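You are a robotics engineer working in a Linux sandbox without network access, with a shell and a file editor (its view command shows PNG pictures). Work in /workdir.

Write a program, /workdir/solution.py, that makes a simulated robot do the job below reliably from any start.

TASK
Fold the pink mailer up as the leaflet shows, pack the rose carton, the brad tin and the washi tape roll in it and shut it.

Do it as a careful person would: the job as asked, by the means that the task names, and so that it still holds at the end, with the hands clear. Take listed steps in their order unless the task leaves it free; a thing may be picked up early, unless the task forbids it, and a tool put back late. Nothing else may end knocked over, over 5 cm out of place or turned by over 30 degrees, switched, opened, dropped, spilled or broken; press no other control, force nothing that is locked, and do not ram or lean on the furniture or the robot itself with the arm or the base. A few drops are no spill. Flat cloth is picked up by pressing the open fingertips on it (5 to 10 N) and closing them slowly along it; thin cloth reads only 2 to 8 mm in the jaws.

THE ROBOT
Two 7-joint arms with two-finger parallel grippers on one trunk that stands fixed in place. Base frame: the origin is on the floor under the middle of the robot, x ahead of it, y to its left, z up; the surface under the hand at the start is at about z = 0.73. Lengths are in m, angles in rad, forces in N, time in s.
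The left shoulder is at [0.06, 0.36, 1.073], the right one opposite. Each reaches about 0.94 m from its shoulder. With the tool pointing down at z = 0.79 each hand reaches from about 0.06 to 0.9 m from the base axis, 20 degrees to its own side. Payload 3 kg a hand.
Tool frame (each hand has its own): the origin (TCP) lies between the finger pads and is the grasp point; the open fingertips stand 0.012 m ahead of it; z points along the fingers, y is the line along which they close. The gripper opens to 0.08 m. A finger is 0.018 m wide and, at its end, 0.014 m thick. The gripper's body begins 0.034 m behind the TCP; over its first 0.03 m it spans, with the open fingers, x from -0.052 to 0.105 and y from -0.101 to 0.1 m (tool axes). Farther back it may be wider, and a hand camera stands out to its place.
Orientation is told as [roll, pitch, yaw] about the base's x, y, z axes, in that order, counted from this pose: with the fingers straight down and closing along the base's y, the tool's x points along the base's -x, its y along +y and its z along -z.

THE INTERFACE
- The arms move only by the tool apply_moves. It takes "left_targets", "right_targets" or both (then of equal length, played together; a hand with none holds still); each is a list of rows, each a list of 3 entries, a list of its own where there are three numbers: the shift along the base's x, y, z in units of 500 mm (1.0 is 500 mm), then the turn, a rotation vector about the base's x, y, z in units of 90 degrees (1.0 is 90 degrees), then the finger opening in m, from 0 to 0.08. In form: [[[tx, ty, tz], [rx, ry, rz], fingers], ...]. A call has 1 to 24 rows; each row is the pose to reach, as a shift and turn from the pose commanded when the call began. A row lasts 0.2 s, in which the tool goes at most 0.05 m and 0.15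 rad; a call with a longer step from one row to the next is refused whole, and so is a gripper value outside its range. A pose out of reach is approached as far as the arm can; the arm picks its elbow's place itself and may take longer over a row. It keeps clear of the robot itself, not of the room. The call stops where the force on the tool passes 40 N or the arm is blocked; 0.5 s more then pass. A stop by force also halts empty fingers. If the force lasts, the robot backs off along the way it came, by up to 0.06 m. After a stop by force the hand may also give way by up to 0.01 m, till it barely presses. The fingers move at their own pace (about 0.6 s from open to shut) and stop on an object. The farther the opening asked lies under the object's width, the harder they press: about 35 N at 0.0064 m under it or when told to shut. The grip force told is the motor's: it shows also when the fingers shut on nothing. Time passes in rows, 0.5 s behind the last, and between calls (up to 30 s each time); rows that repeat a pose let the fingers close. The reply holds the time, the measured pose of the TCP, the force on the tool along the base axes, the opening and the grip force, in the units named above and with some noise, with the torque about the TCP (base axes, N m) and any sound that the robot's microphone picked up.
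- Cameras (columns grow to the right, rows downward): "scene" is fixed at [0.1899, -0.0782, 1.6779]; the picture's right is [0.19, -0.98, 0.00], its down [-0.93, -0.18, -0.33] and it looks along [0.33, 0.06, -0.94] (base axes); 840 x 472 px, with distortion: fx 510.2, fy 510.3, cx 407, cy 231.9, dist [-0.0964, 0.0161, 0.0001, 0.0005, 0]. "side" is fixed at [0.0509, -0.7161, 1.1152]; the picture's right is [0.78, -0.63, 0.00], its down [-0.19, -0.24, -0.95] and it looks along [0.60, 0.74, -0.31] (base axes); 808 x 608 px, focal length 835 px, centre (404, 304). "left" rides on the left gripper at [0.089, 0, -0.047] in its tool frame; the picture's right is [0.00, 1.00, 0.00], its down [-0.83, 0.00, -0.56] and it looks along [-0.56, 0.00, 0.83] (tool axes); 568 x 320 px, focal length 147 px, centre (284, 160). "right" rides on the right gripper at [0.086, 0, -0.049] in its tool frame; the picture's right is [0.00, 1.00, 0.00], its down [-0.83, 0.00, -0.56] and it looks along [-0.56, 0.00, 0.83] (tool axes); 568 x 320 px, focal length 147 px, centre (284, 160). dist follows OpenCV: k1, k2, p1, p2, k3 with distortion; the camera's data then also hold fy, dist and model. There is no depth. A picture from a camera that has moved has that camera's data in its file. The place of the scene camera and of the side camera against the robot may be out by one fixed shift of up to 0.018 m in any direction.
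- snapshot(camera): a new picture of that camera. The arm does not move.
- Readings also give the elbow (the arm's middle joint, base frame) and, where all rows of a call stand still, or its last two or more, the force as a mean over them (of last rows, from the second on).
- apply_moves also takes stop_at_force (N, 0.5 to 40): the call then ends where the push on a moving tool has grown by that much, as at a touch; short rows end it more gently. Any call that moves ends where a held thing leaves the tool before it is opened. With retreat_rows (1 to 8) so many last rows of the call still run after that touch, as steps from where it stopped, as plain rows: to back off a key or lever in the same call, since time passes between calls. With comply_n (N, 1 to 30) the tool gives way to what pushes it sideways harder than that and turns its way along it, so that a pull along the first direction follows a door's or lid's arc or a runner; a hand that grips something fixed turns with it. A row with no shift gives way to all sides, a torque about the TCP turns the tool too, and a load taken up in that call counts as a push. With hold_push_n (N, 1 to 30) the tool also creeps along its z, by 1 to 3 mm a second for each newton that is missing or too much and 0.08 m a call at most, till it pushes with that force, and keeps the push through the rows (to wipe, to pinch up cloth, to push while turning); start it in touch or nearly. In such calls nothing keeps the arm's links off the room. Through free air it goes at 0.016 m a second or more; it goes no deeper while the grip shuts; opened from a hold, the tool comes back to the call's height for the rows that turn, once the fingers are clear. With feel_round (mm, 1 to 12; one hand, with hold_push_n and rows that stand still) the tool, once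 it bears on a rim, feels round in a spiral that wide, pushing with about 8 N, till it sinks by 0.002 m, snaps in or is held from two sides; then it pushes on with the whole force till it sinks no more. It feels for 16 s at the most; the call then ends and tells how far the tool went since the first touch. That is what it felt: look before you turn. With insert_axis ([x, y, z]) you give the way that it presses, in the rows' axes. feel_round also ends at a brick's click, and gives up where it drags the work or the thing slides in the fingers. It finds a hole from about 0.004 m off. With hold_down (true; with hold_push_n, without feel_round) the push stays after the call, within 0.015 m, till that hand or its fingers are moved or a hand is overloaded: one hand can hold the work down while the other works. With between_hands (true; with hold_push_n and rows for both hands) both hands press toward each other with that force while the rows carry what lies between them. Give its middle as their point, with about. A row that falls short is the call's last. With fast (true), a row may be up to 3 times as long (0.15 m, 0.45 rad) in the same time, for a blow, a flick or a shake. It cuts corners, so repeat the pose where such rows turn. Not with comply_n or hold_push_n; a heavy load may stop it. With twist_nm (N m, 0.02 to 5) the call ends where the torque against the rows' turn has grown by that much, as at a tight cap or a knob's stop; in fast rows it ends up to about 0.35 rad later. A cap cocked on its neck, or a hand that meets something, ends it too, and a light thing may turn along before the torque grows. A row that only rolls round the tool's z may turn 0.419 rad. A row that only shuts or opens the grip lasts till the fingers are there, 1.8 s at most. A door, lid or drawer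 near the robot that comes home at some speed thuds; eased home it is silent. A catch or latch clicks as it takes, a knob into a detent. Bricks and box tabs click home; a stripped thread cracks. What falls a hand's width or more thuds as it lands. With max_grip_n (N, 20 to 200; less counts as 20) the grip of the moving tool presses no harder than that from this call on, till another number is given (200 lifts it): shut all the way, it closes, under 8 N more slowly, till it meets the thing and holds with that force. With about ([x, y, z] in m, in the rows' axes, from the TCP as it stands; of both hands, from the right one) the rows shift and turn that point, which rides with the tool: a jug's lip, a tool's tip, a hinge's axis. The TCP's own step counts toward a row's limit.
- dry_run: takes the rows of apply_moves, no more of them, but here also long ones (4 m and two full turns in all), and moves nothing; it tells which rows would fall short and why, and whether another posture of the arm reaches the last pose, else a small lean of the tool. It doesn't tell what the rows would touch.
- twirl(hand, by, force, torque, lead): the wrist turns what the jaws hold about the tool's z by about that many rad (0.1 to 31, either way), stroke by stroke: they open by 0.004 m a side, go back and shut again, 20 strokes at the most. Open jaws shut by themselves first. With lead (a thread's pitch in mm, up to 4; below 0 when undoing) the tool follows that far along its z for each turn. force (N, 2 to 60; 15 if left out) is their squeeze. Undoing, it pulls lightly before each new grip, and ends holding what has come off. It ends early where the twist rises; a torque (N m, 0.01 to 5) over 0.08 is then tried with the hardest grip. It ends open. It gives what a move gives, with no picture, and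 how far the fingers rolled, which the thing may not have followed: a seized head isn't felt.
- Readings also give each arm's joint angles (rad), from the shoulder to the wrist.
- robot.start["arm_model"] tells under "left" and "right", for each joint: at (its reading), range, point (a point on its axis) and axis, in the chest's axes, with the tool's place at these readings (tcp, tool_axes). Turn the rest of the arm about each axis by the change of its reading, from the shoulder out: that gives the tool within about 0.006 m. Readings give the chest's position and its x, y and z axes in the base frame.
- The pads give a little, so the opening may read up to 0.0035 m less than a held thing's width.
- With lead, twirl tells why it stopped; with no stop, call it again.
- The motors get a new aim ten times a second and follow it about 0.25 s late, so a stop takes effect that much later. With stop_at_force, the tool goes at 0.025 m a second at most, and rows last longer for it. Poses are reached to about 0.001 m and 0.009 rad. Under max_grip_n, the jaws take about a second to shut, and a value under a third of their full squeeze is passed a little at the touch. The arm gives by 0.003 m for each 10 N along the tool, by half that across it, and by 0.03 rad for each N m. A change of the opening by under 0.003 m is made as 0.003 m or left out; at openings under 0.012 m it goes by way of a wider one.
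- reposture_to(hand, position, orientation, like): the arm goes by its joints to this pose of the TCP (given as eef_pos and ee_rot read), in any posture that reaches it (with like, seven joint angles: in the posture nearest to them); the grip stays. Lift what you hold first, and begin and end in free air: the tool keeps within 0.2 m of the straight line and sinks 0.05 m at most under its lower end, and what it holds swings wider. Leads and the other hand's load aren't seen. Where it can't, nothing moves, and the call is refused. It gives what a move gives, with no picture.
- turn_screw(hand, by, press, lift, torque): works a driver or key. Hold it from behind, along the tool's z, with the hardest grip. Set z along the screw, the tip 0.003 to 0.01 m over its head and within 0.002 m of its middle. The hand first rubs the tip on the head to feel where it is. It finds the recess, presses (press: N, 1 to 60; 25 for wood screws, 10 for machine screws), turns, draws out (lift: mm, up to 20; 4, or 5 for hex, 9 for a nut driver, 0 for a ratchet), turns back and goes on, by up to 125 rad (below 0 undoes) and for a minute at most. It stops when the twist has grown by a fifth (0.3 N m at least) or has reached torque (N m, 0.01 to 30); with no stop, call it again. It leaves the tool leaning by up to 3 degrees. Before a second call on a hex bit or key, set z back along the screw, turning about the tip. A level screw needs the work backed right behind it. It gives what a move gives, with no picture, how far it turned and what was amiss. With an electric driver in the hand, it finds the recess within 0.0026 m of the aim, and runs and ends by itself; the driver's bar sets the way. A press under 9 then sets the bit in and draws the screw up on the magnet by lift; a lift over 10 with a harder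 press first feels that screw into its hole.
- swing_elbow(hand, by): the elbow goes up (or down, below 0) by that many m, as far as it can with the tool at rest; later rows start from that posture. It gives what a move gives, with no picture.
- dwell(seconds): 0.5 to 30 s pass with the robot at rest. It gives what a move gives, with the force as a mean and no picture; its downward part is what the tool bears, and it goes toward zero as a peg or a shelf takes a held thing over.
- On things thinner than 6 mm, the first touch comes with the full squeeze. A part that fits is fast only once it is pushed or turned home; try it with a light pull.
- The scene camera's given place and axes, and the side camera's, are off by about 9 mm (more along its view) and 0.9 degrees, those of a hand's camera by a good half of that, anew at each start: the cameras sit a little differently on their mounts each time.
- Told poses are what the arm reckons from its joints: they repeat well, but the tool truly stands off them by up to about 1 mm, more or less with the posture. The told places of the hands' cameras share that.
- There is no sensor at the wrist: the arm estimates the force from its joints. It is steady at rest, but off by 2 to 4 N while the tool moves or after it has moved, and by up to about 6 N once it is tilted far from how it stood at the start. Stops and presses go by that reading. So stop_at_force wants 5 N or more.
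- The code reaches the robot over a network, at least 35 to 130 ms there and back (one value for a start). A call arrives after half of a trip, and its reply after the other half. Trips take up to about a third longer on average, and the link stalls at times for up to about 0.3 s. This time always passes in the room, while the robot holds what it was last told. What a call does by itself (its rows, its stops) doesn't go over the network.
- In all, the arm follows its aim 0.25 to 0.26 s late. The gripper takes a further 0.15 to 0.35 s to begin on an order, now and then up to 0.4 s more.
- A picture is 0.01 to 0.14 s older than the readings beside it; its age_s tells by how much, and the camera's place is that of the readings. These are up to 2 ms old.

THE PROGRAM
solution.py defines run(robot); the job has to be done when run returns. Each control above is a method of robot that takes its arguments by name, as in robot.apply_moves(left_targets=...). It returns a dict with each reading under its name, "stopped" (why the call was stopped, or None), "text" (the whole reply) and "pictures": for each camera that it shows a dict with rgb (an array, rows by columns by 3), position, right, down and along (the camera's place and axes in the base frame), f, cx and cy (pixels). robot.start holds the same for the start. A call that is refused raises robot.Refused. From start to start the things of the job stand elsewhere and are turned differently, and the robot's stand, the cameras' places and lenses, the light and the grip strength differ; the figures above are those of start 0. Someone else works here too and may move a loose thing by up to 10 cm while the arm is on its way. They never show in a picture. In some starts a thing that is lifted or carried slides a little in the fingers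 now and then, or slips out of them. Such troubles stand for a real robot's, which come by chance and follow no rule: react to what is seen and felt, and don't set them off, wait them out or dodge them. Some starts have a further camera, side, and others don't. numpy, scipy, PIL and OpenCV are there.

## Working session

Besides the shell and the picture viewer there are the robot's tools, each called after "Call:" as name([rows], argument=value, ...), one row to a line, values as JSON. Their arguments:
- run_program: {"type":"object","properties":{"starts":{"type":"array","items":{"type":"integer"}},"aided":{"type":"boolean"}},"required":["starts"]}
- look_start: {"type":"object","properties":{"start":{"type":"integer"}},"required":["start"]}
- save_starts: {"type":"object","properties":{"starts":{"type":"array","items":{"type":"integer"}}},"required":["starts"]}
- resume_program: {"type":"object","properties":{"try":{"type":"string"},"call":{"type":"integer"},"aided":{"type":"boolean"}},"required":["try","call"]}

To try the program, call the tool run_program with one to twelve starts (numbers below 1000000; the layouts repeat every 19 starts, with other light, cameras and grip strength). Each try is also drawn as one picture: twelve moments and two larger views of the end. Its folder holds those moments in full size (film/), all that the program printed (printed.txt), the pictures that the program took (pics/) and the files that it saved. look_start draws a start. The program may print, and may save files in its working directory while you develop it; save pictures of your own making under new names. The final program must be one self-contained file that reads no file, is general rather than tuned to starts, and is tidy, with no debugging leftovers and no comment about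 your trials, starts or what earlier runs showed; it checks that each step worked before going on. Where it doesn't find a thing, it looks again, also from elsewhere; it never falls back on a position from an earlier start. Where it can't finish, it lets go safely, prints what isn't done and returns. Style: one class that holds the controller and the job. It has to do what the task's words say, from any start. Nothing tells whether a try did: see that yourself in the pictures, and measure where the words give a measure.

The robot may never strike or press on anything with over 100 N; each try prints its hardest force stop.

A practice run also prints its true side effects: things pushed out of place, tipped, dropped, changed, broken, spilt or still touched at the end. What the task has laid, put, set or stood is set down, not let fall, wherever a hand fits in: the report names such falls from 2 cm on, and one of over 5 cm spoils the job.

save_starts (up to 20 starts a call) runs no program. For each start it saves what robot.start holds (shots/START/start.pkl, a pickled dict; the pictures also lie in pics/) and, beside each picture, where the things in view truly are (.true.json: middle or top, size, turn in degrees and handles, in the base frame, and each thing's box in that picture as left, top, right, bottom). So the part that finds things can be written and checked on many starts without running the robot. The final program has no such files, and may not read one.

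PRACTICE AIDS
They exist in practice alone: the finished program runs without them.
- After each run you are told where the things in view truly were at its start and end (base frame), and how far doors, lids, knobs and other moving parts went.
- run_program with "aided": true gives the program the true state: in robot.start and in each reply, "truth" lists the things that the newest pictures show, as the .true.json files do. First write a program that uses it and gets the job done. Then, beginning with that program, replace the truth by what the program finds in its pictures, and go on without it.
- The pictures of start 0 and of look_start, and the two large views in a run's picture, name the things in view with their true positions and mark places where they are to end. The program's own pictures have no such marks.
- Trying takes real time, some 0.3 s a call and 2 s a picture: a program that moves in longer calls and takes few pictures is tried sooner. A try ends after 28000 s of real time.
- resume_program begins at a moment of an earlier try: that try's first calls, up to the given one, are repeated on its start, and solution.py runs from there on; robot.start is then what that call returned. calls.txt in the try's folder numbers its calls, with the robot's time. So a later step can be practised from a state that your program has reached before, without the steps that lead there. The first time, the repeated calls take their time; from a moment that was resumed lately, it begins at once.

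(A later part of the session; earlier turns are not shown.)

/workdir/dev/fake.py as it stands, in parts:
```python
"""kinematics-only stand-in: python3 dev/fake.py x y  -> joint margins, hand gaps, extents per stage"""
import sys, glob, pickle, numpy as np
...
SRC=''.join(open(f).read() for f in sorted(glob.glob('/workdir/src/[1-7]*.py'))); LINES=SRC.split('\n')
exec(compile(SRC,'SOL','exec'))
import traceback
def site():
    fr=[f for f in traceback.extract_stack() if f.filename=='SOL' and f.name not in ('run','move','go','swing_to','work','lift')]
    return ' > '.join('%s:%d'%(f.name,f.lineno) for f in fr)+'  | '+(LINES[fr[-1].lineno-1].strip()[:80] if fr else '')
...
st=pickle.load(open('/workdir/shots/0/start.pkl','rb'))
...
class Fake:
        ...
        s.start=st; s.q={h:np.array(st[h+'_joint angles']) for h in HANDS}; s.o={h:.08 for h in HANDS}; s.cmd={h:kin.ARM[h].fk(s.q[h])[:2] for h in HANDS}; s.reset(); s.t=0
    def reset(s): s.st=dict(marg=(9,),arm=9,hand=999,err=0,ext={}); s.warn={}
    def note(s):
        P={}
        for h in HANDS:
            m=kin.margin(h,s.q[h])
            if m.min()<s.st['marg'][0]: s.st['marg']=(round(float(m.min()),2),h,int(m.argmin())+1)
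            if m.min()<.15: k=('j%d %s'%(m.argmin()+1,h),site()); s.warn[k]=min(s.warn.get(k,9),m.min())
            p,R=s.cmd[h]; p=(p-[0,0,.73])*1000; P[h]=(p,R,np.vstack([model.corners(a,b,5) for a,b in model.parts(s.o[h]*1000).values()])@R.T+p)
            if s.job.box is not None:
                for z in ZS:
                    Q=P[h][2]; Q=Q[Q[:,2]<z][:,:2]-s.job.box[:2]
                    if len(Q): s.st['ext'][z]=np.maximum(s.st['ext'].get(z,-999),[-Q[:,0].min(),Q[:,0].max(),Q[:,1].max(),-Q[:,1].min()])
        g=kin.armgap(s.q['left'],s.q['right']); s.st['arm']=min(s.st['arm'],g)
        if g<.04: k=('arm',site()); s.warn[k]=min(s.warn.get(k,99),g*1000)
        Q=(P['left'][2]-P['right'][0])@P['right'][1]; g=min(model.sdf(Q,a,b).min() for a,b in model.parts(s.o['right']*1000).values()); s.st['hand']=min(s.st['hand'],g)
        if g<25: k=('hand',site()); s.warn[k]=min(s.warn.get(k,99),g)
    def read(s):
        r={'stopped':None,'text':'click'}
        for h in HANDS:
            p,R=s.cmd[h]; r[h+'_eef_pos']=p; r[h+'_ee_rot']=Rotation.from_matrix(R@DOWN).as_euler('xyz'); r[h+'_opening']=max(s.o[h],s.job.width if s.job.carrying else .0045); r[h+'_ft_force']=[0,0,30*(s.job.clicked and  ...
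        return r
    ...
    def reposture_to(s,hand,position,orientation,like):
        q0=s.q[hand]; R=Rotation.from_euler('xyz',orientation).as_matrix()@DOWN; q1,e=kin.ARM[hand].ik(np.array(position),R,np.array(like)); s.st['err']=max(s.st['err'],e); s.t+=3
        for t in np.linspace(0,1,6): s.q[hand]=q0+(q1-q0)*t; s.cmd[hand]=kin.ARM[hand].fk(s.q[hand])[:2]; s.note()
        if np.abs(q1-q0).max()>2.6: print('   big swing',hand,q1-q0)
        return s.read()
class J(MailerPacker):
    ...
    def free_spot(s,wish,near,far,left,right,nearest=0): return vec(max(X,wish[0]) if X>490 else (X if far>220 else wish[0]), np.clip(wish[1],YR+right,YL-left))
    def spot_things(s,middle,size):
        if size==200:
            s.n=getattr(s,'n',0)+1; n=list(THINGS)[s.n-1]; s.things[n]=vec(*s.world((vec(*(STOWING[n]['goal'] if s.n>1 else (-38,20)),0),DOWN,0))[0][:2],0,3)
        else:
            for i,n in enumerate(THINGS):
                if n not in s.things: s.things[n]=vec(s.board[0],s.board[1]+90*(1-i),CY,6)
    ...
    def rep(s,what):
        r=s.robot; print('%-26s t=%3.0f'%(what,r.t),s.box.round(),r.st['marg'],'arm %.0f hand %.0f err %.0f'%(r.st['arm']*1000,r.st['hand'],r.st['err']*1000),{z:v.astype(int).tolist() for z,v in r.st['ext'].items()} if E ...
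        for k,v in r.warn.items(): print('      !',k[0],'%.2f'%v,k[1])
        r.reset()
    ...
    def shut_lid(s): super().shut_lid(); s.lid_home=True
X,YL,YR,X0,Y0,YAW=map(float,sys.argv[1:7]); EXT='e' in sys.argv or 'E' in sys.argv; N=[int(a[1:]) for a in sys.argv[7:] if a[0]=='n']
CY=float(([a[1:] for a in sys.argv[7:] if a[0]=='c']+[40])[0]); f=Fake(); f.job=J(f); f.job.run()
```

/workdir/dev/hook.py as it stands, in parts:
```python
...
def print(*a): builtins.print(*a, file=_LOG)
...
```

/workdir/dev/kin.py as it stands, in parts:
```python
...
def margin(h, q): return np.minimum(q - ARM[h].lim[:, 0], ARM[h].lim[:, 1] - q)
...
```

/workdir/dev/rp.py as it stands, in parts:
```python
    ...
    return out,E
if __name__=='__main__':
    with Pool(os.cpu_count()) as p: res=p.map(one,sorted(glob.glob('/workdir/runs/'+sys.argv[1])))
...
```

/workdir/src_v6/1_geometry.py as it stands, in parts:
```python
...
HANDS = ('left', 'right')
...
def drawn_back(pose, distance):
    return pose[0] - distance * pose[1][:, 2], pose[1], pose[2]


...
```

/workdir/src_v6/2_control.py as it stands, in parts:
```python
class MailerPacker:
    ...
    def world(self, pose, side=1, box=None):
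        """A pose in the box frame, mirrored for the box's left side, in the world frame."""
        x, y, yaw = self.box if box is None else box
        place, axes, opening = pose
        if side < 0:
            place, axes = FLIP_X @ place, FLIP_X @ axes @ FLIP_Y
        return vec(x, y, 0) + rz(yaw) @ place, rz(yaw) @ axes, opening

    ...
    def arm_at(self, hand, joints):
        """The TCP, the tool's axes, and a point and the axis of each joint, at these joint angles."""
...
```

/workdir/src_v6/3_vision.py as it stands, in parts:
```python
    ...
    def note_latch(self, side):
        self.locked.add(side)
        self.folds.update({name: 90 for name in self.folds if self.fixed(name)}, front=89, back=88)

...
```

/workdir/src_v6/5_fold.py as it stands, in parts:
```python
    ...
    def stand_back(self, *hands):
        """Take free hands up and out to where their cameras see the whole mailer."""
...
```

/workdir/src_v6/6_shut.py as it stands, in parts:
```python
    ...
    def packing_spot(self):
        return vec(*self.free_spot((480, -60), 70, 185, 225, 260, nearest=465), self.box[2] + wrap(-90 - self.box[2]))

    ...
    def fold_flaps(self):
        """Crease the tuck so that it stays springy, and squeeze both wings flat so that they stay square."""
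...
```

```bash
cd /workdir; python3 - <<'E'
s=open('dev/fake.py').read()
s=s.replace("""        g=kin.armgap""","""        if s.job.box is not None:
            for h in HANDS:
                pts=s.job.arm_at(h,s.q[h])[2]; pts=(pts-[0,0,.73])*1000
                W=np.vstack([P[h][2]]+[pts[5]+60*np.array([1,0,-.577])/1.155]); W=W[W[:,2]<280]
                if len(W):
                    d=(W[:,0]-s.job.box[0]-.577*W[:,2]).max()
                    if d>s.st.get('leaf',(-999,))[0]: s.st['leaf']=(round(d),site())
        g=kin.armgap""")
s=s.replace("""        for k,v in r.warn.items()""","""        if 'L' in sys.argv: print('      leaflet',r.st.get('leaf'))
        for k,v in r.warn.items()""")
open('dev/fake.py','w').write(s)
E
python3 dev/fake.py 480 180 -450 480 -60 -120 L | grep -v '^      ! [ha]' | cut -c1-190
```

```text
find                       t= 15 [ 480.  -60. -120.] (0.21, 'right', 4) arm 228 hand 99 err 0 
      leaflet (25, '  | ')
turn the blank             t= 43 [ 480.  -60. -180.] (0.28, 'right', 4) arm 120 hand 99 err 0 
      leaflet (219, 'turn_blank:925 > drive:911  | self.move({hand: [in_corner(side, *stop) for stop in stops] for side, hand in ha')
raise the front wall       t= 92 [ 480.  -60. -180.] (0.46, 'right', 4) arm 51 hand 3 err 0 
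      leaflet (94, "raise_front:957  | self.go('left', [pushing(angle) for angle in sweep(15, 153, 4) + [153] * 3 + swe")
raise the back wall        t=186 [ 480.  -60. -180.] (0.37, 'right', 4) arm 103 hand 18 err 0 
      leaflet (202, "raise_back:1040  | self.go('right', jaws(by_wing(83, -40), 50, 50, 50) + [drawn_back(by_wing(83, -4")
fold the right ears in     t=234 [495. -60. -90.] (0.32, 'right', 4) arm 35 hand -5 err 0 
      leaflet (160, 'fold_ears:1067 > present:887 > hold_front:847  | self.go(hand, [drawn_back(entry, 70), entry, grip], side, step=25)')
fold the left ears in      t=286 [ 495. -110.  -90.] (0.25, 'left', 6) arm 91 hand -5 err 0 
      leaflet (122, 'fold_ears:1070  | self.go(hand, [shifted(behind, x=50, z=21), behind, at_back(-20)], side, step=15')
raise the left wall        t=313 [ 495. -105.  -90.] (0.43, 'left', 4) arm 182 hand 56 err 0 
      leaflet (10, 'raise_side:1095 > move_holder:830  | self.move({SIDES[-self.holder]: [self.world(pose, self.holder, self.grip_box) fo')
raise the right wall       t=354 [495. -60. -90.] (0.32, 'right', 4) arm 182 hand 57 err 0 
      leaflet (10, 'raise_side:1095 > move_holder:830  | self.move({SIDES[-self.holder]: [self.world(pose, self.holder, self.grip_box) fo')
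roll the right wall in     t=410 [495. -60. -90.] (0.4, 'right', 4) arm 104 hand 19 err 0 
      leaflet (52, 'roll_side_in:1177  | self.lift(hand, 60, step=20)')
roll the left wall in      t=451 [ 495. -105.  -90.] (0.37, 'right', 4) arm 98 hand 3 err 0 
      leaflet (10, 'roll_side_in:1151 > present:887 > hold_front:847  | self.go(hand, [drawn_back(entry, 70), entry, grip], side, step=25)')
set the box out            t=460 [480. -60. -90.] (0.37, 'right', 4) arm 241 hand 194 err 0 
      leaflet (15, 'put_back:882 > carry:872  | self.move(paths)')
pack the rose carton       t=495 [480. -60. -90.] (0.46, 'right', 4) arm 86 hand 38 err 0 
      leaflet (111, "pack:1323 > stow:1295 > pick_up:1257  | self.move({'left': jaws(grasp, 0, 0)}, max_grip_n=20)")
pack the brad tin          t=521 [480. -60. -90.] (0.46, 'right', 4) arm 83 hand 32 err 0 
      leaflet (75, "pack:1323 > stow:1295 > pick_up:1257  | self.move({'left': jaws(grasp, 0, 0)}, max_grip_n=20)")
pack the washi tape roll   t=547 [480. -60. -90.] (0.46, 'right', 4) arm 86 hand 42 err 0 
      leaflet (82, "pack:1323 > stow:1295 > pick_up:1255  | if self.lower('left', grasp) > 3:")
fold the flaps             t=617 [480. -60. -90.] (0.45, 'right', 6) arm 86 hand 57 err 0 
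      leaflet (173, 'fold_flaps:1393 > take_wing:1360  | self.swing_to(SIDES[side], self.world(drawn_back(grip, 70), side), 25)')
shut the lid               t=662 [480. -60. -90.] (0.42, 'right', 2) arm 63 hand 2 err 0 
      leaflet (204, "shut_lid:1443 > tuck_in:1426  | self.swing_to('right', self.world(shoving(lid, 8, 10, 170)))")
The mailer is folded, packed and shut.
```

```bash
cd /workdir; cat > dev/diff.py <<'E'
import cv2,glob,sys,numpy as np
tiles=[]
for g in sys.argv[1:]:
  for d in sorted(glob.glob('/workdir/runs/'+g)):
    f=sorted(glob.glob(d+'/film/*.png')); a,b=(cv2.imread(x,0) for x in (f[0],f[-1]))
    im=np.dstack([b,b,a]); im=cv2.resize(im[20:-20],None,fx=.72,fy=.72,interpolation=cv2.INTER_AREA); cv2.putText(im,d.split('/')[-1],(5,20),0,.6,(0,255,255),2); tiles.append(im)
while len(tiles)%3: tiles.append(tiles[0]*0)
cv2.imwrite('/tmp/diff.png',np.vstack([np.hstack(tiles[i:i+3]) for i in range(0,len(tiles),3)]))
E
python3 dev/diff.py '068_start29' 068_start32 068_start54 068_start33 070_start40 070_start55 066_start21 065_start17 068_start24; python3 dev/fake.py 435 180 -450 480 -60 -120 L | head -3 >/dev/null
```

```text
(no output)
```

View /tmp/diff.png

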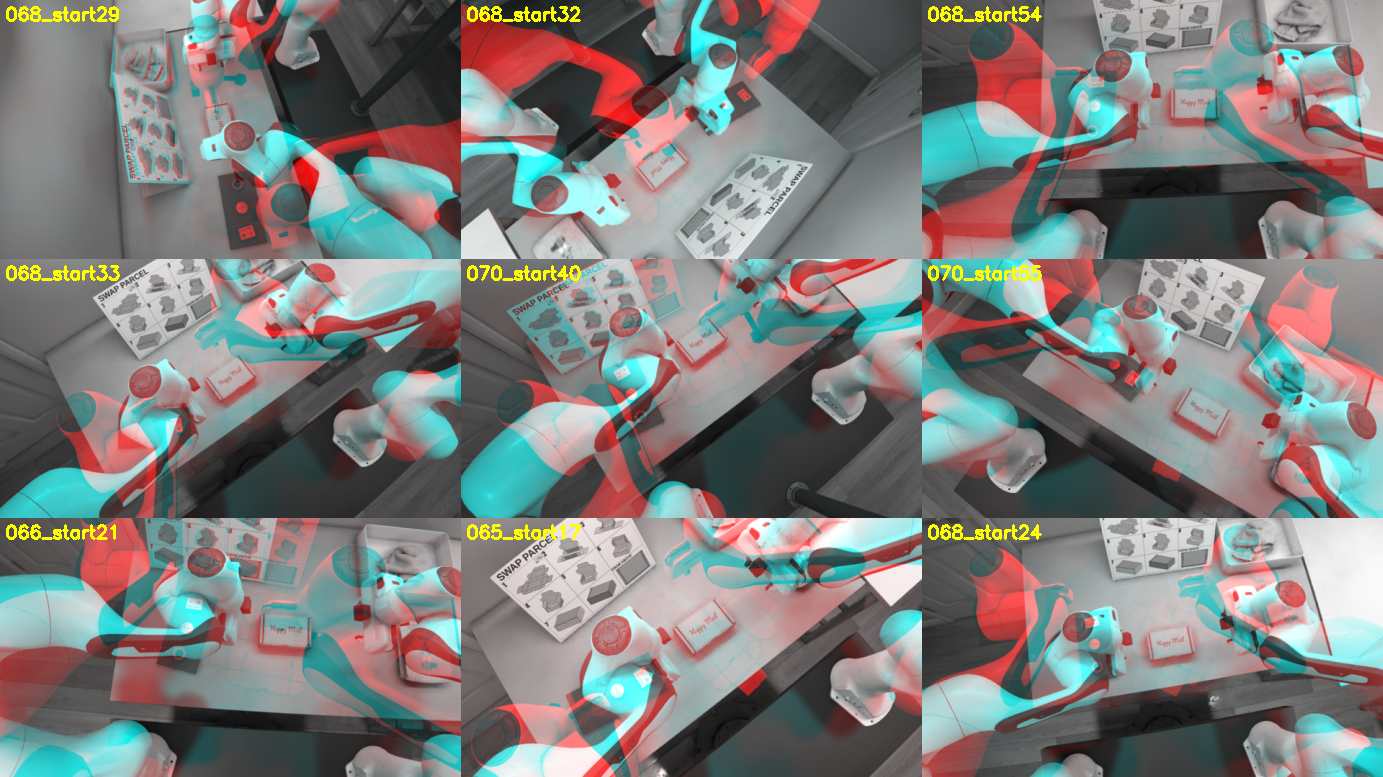

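```bash
cd /workdir; python3 - <<'E'
import cv2,glob,numpy as np
rows=[]
for d,(x0,y0,x1,y1) in (('068_start29',(130,50,290,300)),('068_start32',(300,200,500,385))):
    f=sorted(glob.glob(f'runs/{d}/film/*.png')); a=cv2.imread(f[0],0); t=[]
    for g in f[1:]:
        b=cv2.imread(g,0); im=np.dstack([b,b,a])[y0:y1,x0:x1]; im=cv2.resize(im,(230,290)); cv2.putText(im,g.split('/')[-1],(5,20),0,.6,(0,255,255),2); t.append(im)
    t=[t[i] for i in (0,1,2,8,9,10)]
    rows.append(np.hstack(t))
cv2.imwrite('/tmp/diff.png',np.vstack(rows))
E
grep '^==' runs/068_start29/log.txt | tr '\n' ' '
```

```text
== #18 t=23 turn the blank == #46 t=56 turn the blank == #66 t=85 turn the blank == #86 t=112 raise the front wall == #127 t=173 raise the back wall == #238 t=280 raise the back wall == #316 t=376 fold the right ears in == #343 t=428 fold the left ears in == #374 t=484 raise the left wall == #396 t=511 raise the right wall == #429 t=553 roll the right wall in == #492 t=626 roll the left wall in == #540 t=681 set the box out == #548 t=691 pack the rose carton == #584 t=733 pack the brad tin == #612 t=766 pack the washi tape roll == #640 t=796 fold the flaps == #673 t=874 shut the lid 
```

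View /tmp/diff.png

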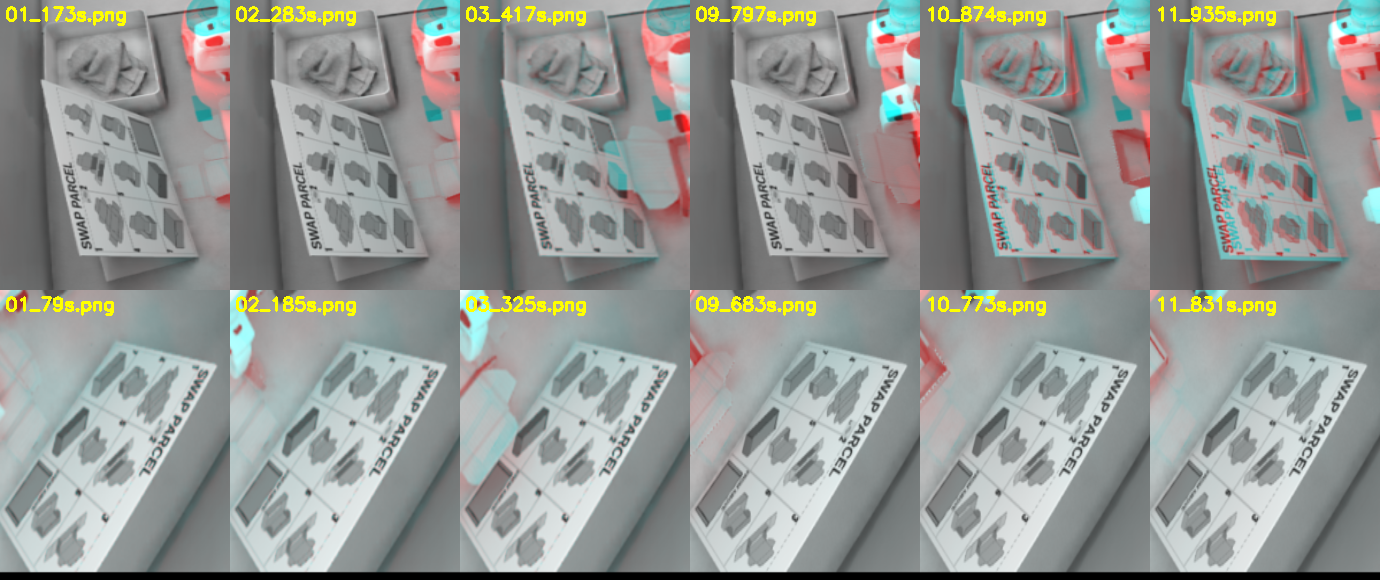

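```bash
cd /workdir; python3 - <<'E'
s=open('dev/fake.py').read()
s=s.replace("    def spot_things(","""    def packing_spot(s):
        p=super().packing_spot(); a=[float(a[1:]) for a in sys.argv[7:] if a[0]=='p']
        if a: p[0]=a[0]
        return p
    def spot_things(""")
open('dev/fake.py','w').write(s)
E
for p in 440 420 400; do for yl in 300 180 0; do echo "p$p yl$yl"; python3 dev/fake.py 480 $yl $((yl-630)) 480 -60 -120 p$p | sed -n '/^set the box/,$p' | grep -v '^      ! hand' | cut -c1-170; done; done
```

```text
p440 yl300
set the box out            t=464 [440. -60. -90.] (0.26, 'right', 4) arm 241 hand 194 err 0 
pack the rose carton       t=500 [440. -60. -90.] (0.33, 'right', 4) arm 86 hand 37 err 0 
pack the brad tin          t=528 [440. -60. -90.] (0.33, 'right', 4) arm 83 hand 31 err 0 
pack the washi tape roll   t=555 [440. -60. -90.] (0.33, 'right', 4) arm 86 hand 42 err 0 
   big swing right [-0.63 -1.29  0.08  0.95 -3.06  1.98  2.93]
fold the flaps             t=624 [440. -60. -90.] (-0.7, 'right', 6) arm 86 hand 57 err 0 
      ! j6 right -0.69 fold_flaps:1399 > flatten_wing:1378  | go(side, -35, [by_wing(a) for a in sweep(wings[side], 75, 9) + [62, 49, 36]] + j
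      ! j6 right -0.68 fold_flaps:1399 > flatten_wing:1384  | go(side, -35, [at_edge(first, 3)] + [at_edge(a) for a in [first] + sweep(first, 
      ! j6 right -0.57 fold_flaps:1399 > flatten_wing:1386  | go(side, -35, [over_wing(*place) for place in squeeze] + jaws(over_wing(42, 6.5,
      ! j6 right -0.55 fold_flaps:1400 > flatten_wing:1378  | go(side, -35, [by_wing(a) for a in sweep(wings[side], 75, 9) + [62, 49, 36]] + j
      ! j6 right -0.55 fold_flaps:1400 > flatten_wing:1384  | go(side, -35, [at_edge(first, 3)] + [at_edge(a) for a in [first] + sweep(first, 
      ! j6 right -0.55 fold_flaps:1400 > flatten_wing:1386  | go(side, -35, [over_wing(*place) for place in squeeze] + jaws(over_wing(42, 6.5,
      ! j6 right -0.70 fold_flaps:1403 > together:1355  | self.move({SIDES[side]: [self.world(self.on_lid(*pair), side) for pair in path]
      ! j6 right -0.69 fold_flaps:1405 > stand_back:783  | self.move({hand: [shifted(pose, x=max(380 - pose[0][0], 0), z=165 - pose[0][2])]
      ! j6 right -0.69 fold_flaps:1405 > stand_back:786  | self.swing_to(hand, self.vantage(hand, (max(self.box[0], 400), self.box[1])), 40
shut the lid               t=670 [440. -60. -90.] (0.33, 'right', 4) arm 63 hand 2 err 0 
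The mailer is folded, packed and shut.
p440 yl180
set the box out            t=460 [440. -60. -90.] (0.26, 'right', 4) arm 241 hand 194 err 0 
pack the rose carton       t=495 [440. -60. -90.] (0.33, 'right', 4) arm 86 hand 37 err 0 
pack the brad tin          t=522 [440. -60. -90.] (0.33, 'right', 4) arm 83 hand 31 err 0 
pack the washi tape roll   t=548 [440. -60. -90.] (0.33, 'right', 4) arm 86 hand 42 err 0 
   big swing right [-0.63 -1.29  0.08  0.95 -3.06  1.98  2.93]
fold the flaps             t=617 [440. -60. -90.] (-0.7, 'right', 6) arm 86 hand 57 err 0 
      ! j6 right -0.69 fold_flaps:1399 > flatten_wing:1378  | go(side, -35, [by_wing(a) for a in sweep(wings[side], 75, 9) + [62, 49, 36]] + j
      ! j6 right -0.68 fold_flaps:1399 > flatten_wing:1384  | go(side, -35, [at_edge(first, 3)] + [at_edge(a) for a in [first] + sweep(first, 
      ! j6 right -0.57 fold_flaps:1399 > flatten_wing:1386  | go(side, -35, [over_wing(*place) for place in squeeze] + jaws(over_wing(42, 6.5,
      ! j6 right -0.55 fold_flaps:1400 > flatten_wing:1378  | go(side, -35, [by_wing(a) for a in sweep(wings[side], 75, 9) + [62, 49, 36]] + j
      ! j6 right -0.55 fold_flaps:1400 > flatten_wing:1384  | go(side, -35, [at_edge(first, 3)] + [at_edge(a) for a in [first] + sweep(first, 
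      ! j6 right -0.55 fold_flaps:1400 > flatten_wing:1386  | go(side, -35, [over_wing(*place) for place in squeeze] + jaws(over_wing(42, 6.5,
      ! j6 right -0.70 fold_flaps:1403 > together:1355  | self.move({SIDES[side]: [self.world(self.on_lid(*pair), side) for pair in path]
      ! j6 right -0.69 fold_flaps:1405 > stand_back:783  | self.move({hand: [shifted(pose, x=max(380 - pose[0][0], 0), z=165 - pose[0][2])]
      ! j6 right -0.69 fold_flaps:1405 > stand_back:786  | self.swing_to(hand, self.vantage(hand, (max(self.box[0], 400), self.box[1])), 40
shut the lid               t=663 [440. -60. -90.] (0.33, 'right', 4) arm 63 hand 2 err 0 
The mailer is folded, packed and shut.
p440 yl0
set the box out            t=466 [ 440. -225.  -90.] (0.12, 'right', 4) arm 241 hand 194 err 0 
      ! j4 right 0.12 put_back:883 > release_front:856 > move_holder:830  | self.move({SIDES[-self.holder]: [self.world(pose, self.holder, self.grip_box) fo
pack the rose carton       t=501 [ 440. -225.  -90.] (0.18, 'left', 7) arm 83 hand 41 err 0 
pack the brad tin          t=528 [ 440. -225.  -90.] (0.33, 'right', 4) arm 83 hand 33 err 0 
pack the washi tape roll   t=554 [ 440. -225.  -90.] (0.33, 'right', 4) arm 83 hand 42 err 0 
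fold the flaps             t=623 [ 440. -225.  -90.] (0.33, 'right', 4) arm 83 hand 57 err 0 
   big swing left [ 0.18  0.14 -0.35  0.03  2.73 -0.09  0.26]
   big swing left [-0.06  0.01  0.25 -0.12 -2.72  0.07 -0.36]
shut the lid               t=669 [ 440. -225.  -90.] (0.32, 'right', 4) arm 63 hand 2 err 0 
The mailer is folded, packed and shut.
p420 yl300
set the box out            t=464 [420. -60. -90.] (0.2, 'right', 4) arm 241 hand 194 err 0 
pack the rose carton       t=501 [420. -60. -90.] (0.27, 'right', 4) arm 86 hand 37 err 0 
pack the brad tin          t=528 [420. -60. -90.] (0.27, 'right', 4) arm 83 hand 31 err 0 
pack the washi tape roll   t=555 [420. -60. -90.] (0.27, 'right', 4) arm 86 hand 42 err 0 
   big swing left [-0.38 -1.31 -0.02  0.77 -3.03  1.73  3.11]
   big swing right [-0.65 -1.29  0.16  0.92 -3.05  1.95  2.91]
fold the flaps             t=624 [420. -60. -90.] (-0.67, 'right', 6) arm 86 hand 57 err 0 
      ! j6 right -0.66 fold_flaps:1399 > flatten_wing:1378  | go(side, -35, [by_wing(a) for a in sweep(wings[side], 75, 9) + [62, 49, 36]] + j
      ! j6 right -0.65 fold_flaps:1399 > flatten_wing:1384  | go(side, -35, [at_edge(first, 3)] + [at_edge(a) for a in [first] + sweep(first, 
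      ! j6 right -0.54 fold_flaps:1399 > flatten_wing:1386  | go(side, -35, [over_wing(*place) for place in squeeze] + jaws(over_wing(42, 6.5,
      ! j6 right -0.51 fold_flaps:1400 > flatten_wing:1378  | go(side, -35, [by_wing(a) for a in sweep(wings[side], 75, 9) + [62, 49, 36]] + j
      ! j6 left -0.50 fold_flaps:1400 > flatten_wing:1378  | go(side, -35, [by_wing(a) for a in sweep(wings[side], 75, 9) + [62, 49, 36]] + j
      ! j6 left -0.49 fold_flaps:1400 > flatten_wing:1384  | go(side, -35, [at_edge(first, 3)] + [at_edge(a) for a in [first] + sweep(first, 
      ! j6 right -0.51 fold_flaps:1400 > flatten_wing:1384  | go(side, -35, [at_edge(first, 3)] + [at_edge(a) for a in [first] + sweep(first, 
      ! j6 left -0.40 fold_flaps:1400 > flatten_wing:1386  | go(side, -35, [over_wing(*place) for place in squeeze] + jaws(over_wing(42, 6.5,
      ! j6 right -0.51 fold_flaps:1400 > flatten_wing:1386  | go(side, -35, [over_wing(*place) for place in squeeze] + jaws(over_wing(42, 6.5,
      ! j6 left -0.49 fold_flaps:1403 > together:1355  | self.move({SIDES[side]: [self.world(self.on_lid(*pair), side) for pair in path]
      ! j6 right -0.67 fold_flaps:1403 > together:1355  | self.move({SIDES[side]: [self.world(self.on_lid(*pair), side) for pair in path]
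      ! j6 left -0.48 fold_flaps:1405 > stand_back:783  | self.move({hand: [shifted(pose, x=max(380 - pose[0][0], 0), z=165 - pose[0][2])]
      ! j6 right -0.67 fold_flaps:1405 > stand_back:783  | self.move({hand: [shifted(pose, x=max(380 - pose[0][0], 0), z=165 - pose[0][2])]
      ! j6 left -0.48 fold_flaps:1405 > stand_back:786  | self.swing_to(hand, self.vantage(hand, (max(self.box[0], 400), self.box[1])), 40
      ! j6 right -0.66 fold_flaps:1405 > stand_back:786  | self.swing_to(hand, self.vantage(hand, (max(self.box[0], 400), self.box[1])), 40
shut the lid               t=670 [420. -60. -90.] (0.27, 'right', 4) arm 63 hand 2 err 0 
The mailer is folded, packed and shut.
p420 yl180
set the box out            t=460 [420. -60. -90.] (0.21, 'right', 4) arm 241 hand 194 err 0 
pack the rose carton       t=496 [420. -60. -90.] (0.27, 'right', 4) arm 86 hand 37 err 0 
pack the brad tin          t=522 [420. -60. -90.] (0.27, 'right', 4) arm 83 hand 31 err 0 
pack the washi tape roll   t=549 [420. -60. -90.] (0.27, 'right', 4) arm 86 hand 43 err 0 
   big swing left [-0.38 -1.31 -0.02  0.77 -3.03  1.73  3.11]
   big swing right [-0.65 -1.29  0.16  0.92 -3.05  1.95  2.91]
fold the flaps             t=618 [420. -60. -90.] (-0.67, 'right', 6) arm 86 hand 57 err 0 
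      ! j6 right -0.66 fold_flaps:1399 > flatten_wing:1378  | go(side, -35, [by_wing(a) for a in sweep(wings[side], 75, 9) + [62, 49, 36]] + j
      ! j6 right -0.65 fold_flaps:1399 > flatten_wing:1384  | go(side, -35, [at_edge(first, 3)] + [at_edge(a) for a in [first] + sweep(first, 
      ! j6 right -0.54 fold_flaps:1399 > flatten_wing:1386  | go(side, -35, [over_wing(*place) for place in squeeze] + jaws(over_wing(42, 6.5,
      ! j6 right -0.51 fold_flaps:1400 > flatten_wing:1378  | go(side, -35, [by_wing(a) for a in sweep(wings[side], 75, 9) + [62, 49, 36]] + j
      ! j6 left -0.50 fold_flaps:1400 > flatten_wing:1378  | go(side, -35, [by_wing(a) for a in sweep(wings[side], 75, 9) + [62, 49, 36]] + j
      ! j6 left -0.49 fold_flaps:1400 > flatten_wing:1384  | go(side, -35, [at_edge(first, 3)] + [at_edge(a) for a in [first] + sweep(first, 
      ! j6 right -0.51 fold_flaps:1400 > flatten_wing:1384  | go(side, -35, [at_edge(first, 3)] + [at_edge(a) for a in [first] + sweep(first, 
      ! j6 left -0.40 fold_flaps:1400 > flatten_wing:1386  | go(side, -35, [over_wing(*place) for place in squeeze] + jaws(over_wing(42, 6.5,
      ! j6 right -0.51 fold_flaps:1400 > flatten_wing:1386  | go(side, -35, [over_wing(*place) for place in squeeze] + jaws(over_wing(42, 6.5,
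      ! j6 left -0.49 fold_flaps:1403 > together:1355  | self.move({SIDES[side]: [self.world(self.on_lid(*pair), side) for pair in path]
      ! j6 right -0.67 fold_flaps:1403 > together:1355  | self.move({SIDES[side]: [self.world(self.on_lid(*pair), side) for pair in path]
      ! j6 left -0.48 fold_flaps:1405 > stand_back:783  | self.move({hand: [shifted(pose, x=max(380 - pose[0][0], 0), z=165 - pose[0][2])]
      ! j6 right -0.67 fold_flaps:1405 > stand_back:783  | self.move({hand: [shifted(pose, x=max(380 - pose[0][0], 0), z=165 - pose[0][2])]
      ! j6 left -0.48 fold_flaps:1405 > stand_back:786  | self.swing_to(hand, self.vantage(hand, (max(self.box[0], 400), self.box[1])), 40
      ! j6 right -0.66 fold_flaps:1405 > stand_back:786  | self.swing_to(hand, self.vantage(hand, (max(self.box[0], 400), self.box[1])), 40
shut the lid               t=664 [420. -60. -90.] (0.27, 'right', 4) arm 63 hand 2 err 0 
The mailer is folded, packed and shut.
p420 yl0
set the box out            t=466 [ 420. -225.  -90.] (0.06, 'right', 4) arm 241 hand 194 err 0 
      ! j4 right 0.06 put_back:883 > release_front:856 > move_holder:830  | self.move({SIDES[-self.holder]: [self.world(pose, self.holder, self.grip_box) fo
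      ! j4 right 0.09 put_back:883 > stand_back:786  | self.swing_to(hand, self.vantage(hand, (max(self.box[0], 400), self.box[1])), 40
pack the rose carton       t=501 [ 420. -225.  -90.] (0.18, 'left', 7) arm 82 hand 41 err 0 
pack the brad tin          t=528 [ 420. -225.  -90.] (0.27, 'right', 4) arm 81 hand 33 err 0 
pack the washi tape roll   t=554 [ 420. -225.  -90.] (0.27, 'right', 4) arm 82 hand 42 err 0 
fold the flaps             t=623 [ 420. -225.  -90.] (0.27, 'right', 4) arm 82 hand 57 err 0 
   big swing left [ 0.2   0.13 -0.37  0.03  2.81 -0.07  0.16]
   big swing left [-0.07  0.01  0.26 -0.12 -2.79  0.05 -0.27]
shut the lid               t=669 [ 420. -225.  -90.] (0.27, 'right', 4) arm 63 hand 2 err 0 
The mailer is folded, packed and shut.
p400 yl300
set the box out            t=464 [400. -60. -90.] (0.15, 'right', 4) arm 241 hand 194 err 0 
pack the rose carton       t=501 [400. -60. -90.] (0.21, 'right', 4) arm 86 hand 37 err 0 
pack the brad tin          t=528 [400. -60. -90.] (0.21, 'right', 4) arm 83 hand 31 err 0 
pack the washi tape roll   t=555 [400. -60. -90.] (0.21, 'right', 4) arm 86 hand 42 err 0 
   big swing left [-0.38 -1.3   0.06  0.73 -3.04  1.69  3.11]
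   big swing right [-0.66 -1.27  0.26  0.89 -3.05  1.92  2.9 ]
fold the flaps             t=624 [400. -60. -90.] (-0.64, 'right', 6) arm 86 hand 57 err 0 
      ! j6 right -0.63 fold_flaps:1399 > flatten_wing:1378  | go(side, -35, [by_wing(a) for a in sweep(wings[side], 75, 9) + [62, 49, 36]] + j
      ! j6 right -0.62 fold_flaps:1399 > flatten_wing:1384  | go(side, -35, [at_edge(first, 3)] + [at_edge(a) for a in [first] + sweep(first, 
      ! j6 right -0.50 fold_flaps:1399 > flatten_wing:1386  | go(side, -35, [over_wing(*place) for place in squeeze] + jaws(over_wing(42, 6.5,
      ! j6 right -0.48 fold_flaps:1400 > flatten_wing:1378  | go(side, -35, [by_wing(a) for a in sweep(wings[side], 75, 9) + [62, 49, 36]] + j
      ! j6 left -0.46 fold_flaps:1400 > flatten_wing:1378  | go(side, -35, [by_wing(a) for a in sweep(wings[side], 75, 9) + [62, 49, 36]] + j
      ! j6 left -0.45 fold_flaps:1400 > flatten_wing:1384  | go(side, -35, [at_edge(first, 3)] + [at_edge(a) for a in [first] + sweep(first, 
      ! j6 right -0.48 fold_flaps:1400 > flatten_wing:1384  | go(side, -35, [at_edge(first, 3)] + [at_edge(a) for a in [first] + sweep(first, 
      ! j6 left -0.35 fold_flaps:1400 > flatten_wing:1386  | go(side, -35, [over_wing(*place) for place in squeeze] + jaws(over_wing(42, 6.5,
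      ! j6 right -0.48 fold_flaps:1400 > flatten_wing:1386  | go(side, -35, [over_wing(*place) for place in squeeze] + jaws(over_wing(42, 6.5,
      ! j2 left -0.34 fold_flaps:1400 > flatten_wing:1386  | go(side, -35, [over_wing(*place) for place in squeeze] + jaws(over_wing(42, 6.5,
      ! j2 left -0.33 fold_flaps:1403 > together:1355  | self.move({SIDES[side]: [self.world(self.on_lid(*pair), side) for pair in path]
      ! j6 right -0.64 fold_flaps:1403 > together:1355  | self.move({SIDES[side]: [self.world(self.on_lid(*pair), side) for pair in path]
      ! j6 left -0.45 fold_flaps:1403 > together:1355  | self.move({SIDES[side]: [self.world(self.on_lid(*pair), side) for pair in path]
      ! j6 left -0.45 fold_flaps:1405 > stand_back:783  | self.move({hand: [shifted(pose, x=max(380 - pose[0][0], 0), z=165 - pose[0][2])]
      ! j6 right -0.64 fold_flaps:1405 > stand_back:783  | self.move({hand: [shifted(pose, x=max(380 - pose[0][0], 0), z=165 - pose[0][2])]
      ! j6 left -0.44 fold_flaps:1405 > stand_back:786  | self.swing_to(hand, self.vantage(hand, (max(self.box[0], 400), self.box[1])), 40
      ! j6 right -0.63 fold_flaps:1405 > stand_back:786  | self.swing_to(hand, self.vantage(hand, (max(self.box[0], 400), self.box[1])), 40
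shut the lid               t=670 [400. -60. -90.] (0.21, 'right', 4) arm 62 hand 2 err 0 
The mailer is folded, packed and shut.
p400 yl180
set the box out            t=460 [400. -60. -90.] (0.16, 'right', 4) arm 241 hand 194 err 0 
pack the rose carton       t=496 [400. -60. -90.] (0.21, 'right', 4) arm 86 hand 36 err 0 
pack the brad tin          t=522 [400. -60. -90.] (0.21, 'right', 4) arm 83 hand 31 err 0 
pack the washi tape roll   t=549 [400. -60. -90.] (0.21, 'right', 4) arm 86 hand 43 err 0 
   big swing left [-0.38 -1.3   0.06  0.73 -3.04  1.69  3.11]
   big swing right [-0.66 -1.27  0.26  0.89 -3.05  1.92  2.9 ]
fold the flaps             t=618 [400. -60. -90.] (-0.64, 'right', 6) arm 86 hand 57 err 0 
      ! j6 right -0.63 fold_flaps:1399 > flatten_wing:1378  | go(side, -35, [by_wing(a) for a in sweep(wings[side], 75, 9) + [62, 49, 36]] + j
      ! j6 right -0.62 fold_flaps:1399 > flatten_wing:1384  | go(side, -35, [at_edge(first, 3)] + [at_edge(a) for a in [first] + sweep(first, 
      ! j6 right -0.50 fold_flaps:1399 > flatten_wing:1386  | go(side, -35, [over_wing(*place) for place in squeeze] + jaws(over_wing(42, 6.5,
      ! j6 right -0.48 fold_flaps:1400 > flatten_wing:1378  | go(side, -35, [by_wing(a) for a in sweep(wings[side], 75, 9) + [62, 49, 36]] + j
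      ! j6 left -0.46 fold_flaps:1400 > flatten_wing:1378  | go(side, -35, [by_wing(a) for a in sweep(wings[side], 75, 9) + [62, 49, 36]] + j
      ! j6 left -0.45 fold_flaps:1400 > flatten_wing:1384  | go(side, -35, [at_edge(first, 3)] + [at_edge(a) for a in [first] + sweep(first, 
      ! j6 right -0.48 fold_flaps:1400 > flatten_wing:1384  | go(side, -35, [at_edge(first, 3)] + [at_edge(a) for a in [first] + sweep(first, 
      ! j6 left -0.35 fold_flaps:1400 > flatten_wing:1386  | go(side, -35, [over_wing(*place) for place in squeeze] + jaws(over_wing(42, 6.5,
      ! j6 right -0.48 fold_flaps:1400 > flatten_wing:1386  | go(side, -35, [over_wing(*place) for place in squeeze] + jaws(over_wing(42, 6.5,
      ! j2 left -0.34 fold_flaps:1400 > flatten_wing:1386  | go(side, -35, [over_wing(*place) for place in squeeze] + jaws(over_wing(42, 6.5,
      ! j2 left -0.33 fold_flaps:1403 > together:1355  | self.move({SIDES[side]: [self.world(self.on_lid(*pair), side) for pair in path]
      ! j6 right -0.64 fold_flaps:1403 > together:1355  | self.move({SIDES[side]: [self.world(self.on_lid(*pair), side) for pair in path]
      ! j6 left -0.45 fold_flaps:1403 > together:1355  | self.move({SIDES[side]: [self.world(self.on_lid(*pair), side) for pair in path]
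      ! j6 left -0.45 fold_flaps:1405 > stand_back:783  | self.move({hand: [shifted(pose, x=max(380 - pose[0][0], 0), z=165 - pose[0][2])]
      ! j6 right -0.64 fold_flaps:1405 > stand_back:783  | self.move({hand: [shifted(pose, x=max(380 - pose[0][0], 0), z=165 - pose[0][2])]
      ! j6 left -0.44 fold_flaps:1405 > stand_back:786  | self.swing_to(hand, self.vantage(hand, (max(self.box[0], 400), self.box[1])), 40
      ! j6 right -0.63 fold_flaps:1405 > stand_back:786  | self.swing_to(hand, self.vantage(hand, (max(self.box[0], 400), self.box[1])), 40
shut the lid               t=664 [400. -60. -90.] (0.21, 'right', 4) arm 62 hand 2 err 0 
The mailer is folded, packed and shut.
p400 yl0
set the box out            t=466 [ 400. -225.  -90.] (-0.01, 'right', 4) arm 241 hand 194 err 0 
      ! j4 right -0.01 put_back:883 > release_front:856 > move_holder:830  | self.move({SIDES[-self.holder]: [self.world(pose, self.holder, self.grip_box) fo
      ! j4 right 0.03 put_back:883 > stand_back:786  | self.swing_to(hand, self.vantage(hand, (max(self.box[0], 400), self.box[1])), 40
pack the rose carton       t=502 [ 400. -225.  -90.] (0.18, 'left', 7) arm 80 hand 40 err 0 
pack the brad tin          t=528 [ 400. -225.  -90.] (0.22, 'right', 4) arm 79 hand 33 err 0 
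pack the washi tape roll   t=555 [ 400. -225.  -90.] (0.22, 'right', 4) arm 80 hand 42 err 0 
fold the flaps             t=624 [ 400. -225.  -90.] (-0.15, 'left', 6) arm 80 hand 57 err 0 
      ! j6 left -0.15 fold_flaps:1400 > flatten_wing:1378  | go(side, -35, [by_wing(a) for a in sweep(wings[side], 75, 9) + [62, 49, 36]] + j
   big swing left [ 0.22  0.13 -0.39  0.02  2.89 -0.05  0.06]
   big swing left [-0.08  0.02  0.27 -0.12 -2.87  0.03 -0.17]
shut the lid               t=670 [ 400. -225.  -90.] (0.22, 'right', 4) arm 62 hand 2 err 0 
The mailer is folded, packed and shut.
```

```bash
cd /workdir; python3 - <<'E'
s=open('dev/fake.py').read()
s=s.replace("        if np.abs(q1-q0).max()>2.6:","        if 'Q' in sys.argv: print('   Q',hand,q1,np.array(like),site()[:40])\n        if np.abs(q1-q0).max()>2.6:")
open('dev/fake.py','w').write(s)
E
for p in 480 440; do python3 dev/fake.py 480 180 -450 480 -60 -120 p$p Q | sed -n '/^pack the washi/,$p' | grep '  Q' | cut -c1-160; echo; done
```

```text
   Q left [-0.39  0.78  0.64  1.88  0.78  1.08 -1.57] [-0.39  0.78  0.64  1.88  0.78  1.08 -1.57] fold_flaps:1393 > take_wing:1360  | self
   Q right [-0.55  0.82  1.26  1.76 -0.62  1.37 -0.68] [-0.55  0.82  1.26  1.76 -0.62  1.37 -0.68] fold_flaps:1395 > crease_tuck:1366  | se
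   Q right [-0.66  0.73  0.68  1.97  0.64  1.16 -1.68] [-0.66  0.73  0.68  1.97  0.64  1.16 -1.68] fold_flaps:1398 > take_wing:1360  | self
   Q left [-1.09  0.69  1.52  2.45 -0.79  0.71 -0.56] [-1.09  0.69  1.52  2.45 -0.79  0.71 -0.56] fold_flaps:1405 > stand_back:786  | self
   Q right [-1.51  0.69  1.65  2.58 -0.74  0.73 -0.83] [-1.51  0.69  1.65  2.58 -0.74  0.73 -0.83] fold_flaps:1405 > stand_back:786  | self
   Q right [-0.44  1.08  0.93  1.36 -0.49  1.78 -1.02] [-0.44  1.08  0.93  1.36 -0.49  1.78 -1.02] shut_lid:1443 > tuck_in:1426  | self.swi
   Q left [-0.83  0.82  1.03  2.44  1.37  0.7   0.28] [-0.83  0.82  1.03  2.44  1.37  0.7   0.28] shut_lid:1443 > tuck_in:1427  | self.swi
   Q left [-1.09  0.69  1.52  2.45 -0.79  0.71 -0.56] [-1.09  0.69  1.52  2.45 -0.79  0.71 -0.56] shut_lid:1454 > stand_back:786  | self.s
   Q right [-1.51  0.69  1.65  2.58 -0.74  0.73 -0.83] [-1.51  0.69  1.65  2.58 -0.74  0.73 -0.83] shut_lid:1454 > stand_back:786  | self.s

   Q left [-0.45  0.72  0.69  2.03  0.82  1.03 -1.62] [-0.45  0.72  0.69  2.03  0.82  1.03 -1.62] fold_flaps:1393 > take_wing:1360  | self
   Q right [-0.65  0.79  1.35  1.91 -0.61  1.33 -0.62] [-0.65  0.79  1.35  1.91 -0.61  1.33 -0.62] fold_flaps:1395 > crease_tuck:1366  | se
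   Q right [-0.75  0.67  0.75  2.12  0.66  1.11 -1.72] [-0.75  0.67  0.75  2.12  0.66  1.11 -1.72] fold_flaps:1398 > take_wing:1360  | self
   Q left [-1.19  0.69  1.62  2.57 -0.83  0.69 -0.49] [-1.19  0.69  1.62  2.57 -0.83  0.69 -0.49] fold_flaps:1405 > stand_back:786  | self
   Q right [-1.66  0.71  1.78  2.7  -0.75  0.72 -0.8 ] [-1.66  0.71  1.78  2.7  -0.75  0.72 -0.8 ] fold_flaps:1405 > stand_back:786  | self
   Q right [-0.56  1.01  0.99  1.59 -0.48  1.69 -0.97] [-0.56  1.01  0.99  1.59 -0.48  1.69 -0.97] shut_lid:1443 > tuck_in:1426  | self.swi
   Q left [-0.87  0.79  1.07  2.55  1.45  0.7   0.19] [-0.87  0.79  1.07  2.55  1.45  0.7   0.19] shut_lid:1443 > tuck_in:1427  | self.swi
   Q left [-1.19  0.69  1.62  2.57 -0.83  0.69 -0.49] [-1.19  0.69  1.62  2.57 -0.83  0.69 -0.49] shut_lid:1454 > stand_back:786  | self.s
   Q right [-1.66  0.71  1.78  2.7  -0.75  0.72 -0.8 ] [-1.66  0.71  1.78  2.7  -0.75  0.72 -0.8 ] shut_lid:1454 > stand_back:786  | self.s
```

```bash
cd /workdir; cat > /tmp/scan.py <<'E'
import sys,io,contextlib
from multiprocessing import Pool
s=open('/workdir/dev/fake.py').read()
head=s[:s.index("X,YL,YR,X0")]
def one(a):
    sw,x,y=a
    g={'__name__':'x'}
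    h=head.replace("exec(compile(SRC","SRC=SRC.replace('self.world(drawn_back(grip, 70), side), 25)','self.world(drawn_back(grip, 70), side), %s)'); exec(compile(SRC"%sw)
    h=h.replace("m=kin.margin(h,s.q[h])","m=kin.margin(h,s.q[h]); s.j6[h]=min(s.j6[h],s.q[h][5]); s.j5[h]=max(s.j5[h],abs(s.q[h][4]))").replace("def reset(s):","def reset(s): s.j6=dict(left=9,right=9); s.j5=dict(left=0,right=0);")
    exec(h,g); g.update(EXT=0,N=[])
    f=g['Fake'](); j=f.job=g['J'](f); j.box=g['vec'](x,y,-90); j.note_latch(1); j.note_latch(-1); j.folds['lid']=-46
    with contextlib.redirect_stdout(io.StringIO()):
        j.stand_back('left','right'); f.reset(); j.fold_flaps()
    return '%s arm%3.0f j6 %5.2f %5.2f j5 %.1f %.1f'%(('%5.2f %s%d'%(f.st['marg'][0],f.st['marg'][1][0],f.st['marg'][2])),f.st['arm']*1000,f.j6['left'],f.j6['right'],f.j5['left'],f.j5['right'])
if __name__=='__main__':
    A=[(sw,x,y) for sw in eval(sys.argv[1]) for x in (425,480) for y in (-50,-150,-260)]
    for a,r in zip(A,Pool(6).map(one,A)): print(a,r)
E
python3 /tmp/scan.py '(0,25,45,65)'
```

```text
(0, 425, -50)  0.17 l6 arm134 j6 -0.40 -0.13 j5 1.8 2.0
(0, 425, -150)  0.26 r4 arm135 j6 -0.16 -0.01 j5 1.8 2.0
(0, 425, -260)  0.32 r4 arm137 j6  0.05  0.13 j5 1.7 2.2
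(0, 480, -50)  0.46 r4 arm135 j6 -0.01 -0.05 j5 1.6 1.8
(0, 480, -150)  0.43 r4 arm136 j6  0.07  0.01 j5 1.6 2.0
(0, 480, -260)  0.48 r4 arm140 j6  0.17  0.14 j5 1.6 2.1
(25, 425, -50) -0.66 r6 arm136 j6 -1.10 -1.24 j5 2.3 2.4
(25, 425, -150)  0.01 l6 arm136 j6 -0.57 -0.10 j5 2.0 2.2
(25, 425, -260)  0.32 r4 arm138 j6 -0.02 -0.06 j5 1.4 2.2
(25, 480, -50)  0.45 r6 arm138 j6 -0.08 -0.12 j5 1.3 1.8
(25, 480, -150)  0.43 r4 arm140 j6 -0.03 -0.14 j5 1.3 2.0
(25, 480, -260)  0.48 r4 arm144 j6  0.08 -0.03 j5 1.2 2.1
(45, 425, -50)  0.12 l6 arm149 j6 -0.46 -0.33 j5 1.7 1.8
(45, 425, -150)  0.26 r4 arm151 j6 -0.25 -0.30 j5 1.4 2.0
(45, 425, -260)  0.24 r4 arm153 j6 -0.11 -0.19 j5 1.2 2.2
(45, 480, -50)  0.41 r6 arm153 j6 -0.13 -0.17 j5 1.0 1.8
(45, 480, -150)  0.41 r6 arm154 j6 -0.08 -0.17 j5 1.0 2.0
(45, 480, -260)  0.40 r4 arm158 j6  0.01 -0.11 j5 0.9 2.1
(65, 425, -50)  0.27 r2 arm177 j6 -0.28 -0.27 j5 0.9 1.8
(65, 425, -150)  0.24 r4 arm178 j6 -0.23 -0.26 j5 0.9 2.0
(65, 425, -260)  0.20 r4 arm178 j6 -0.16 -0.19 j5 0.9 2.2
(65, 480, -50)  0.27 r2 arm177 j6 -0.16 -0.17 j5 0.8 1.8
(65, 480, -150)  0.27 l2 arm178 j6 -0.12 -0.17 j5 0.8 2.0
(65, 480, -260)  0.21 l2 arm178 j6 -0.04 -0.12 j5 0.8 2.1
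```

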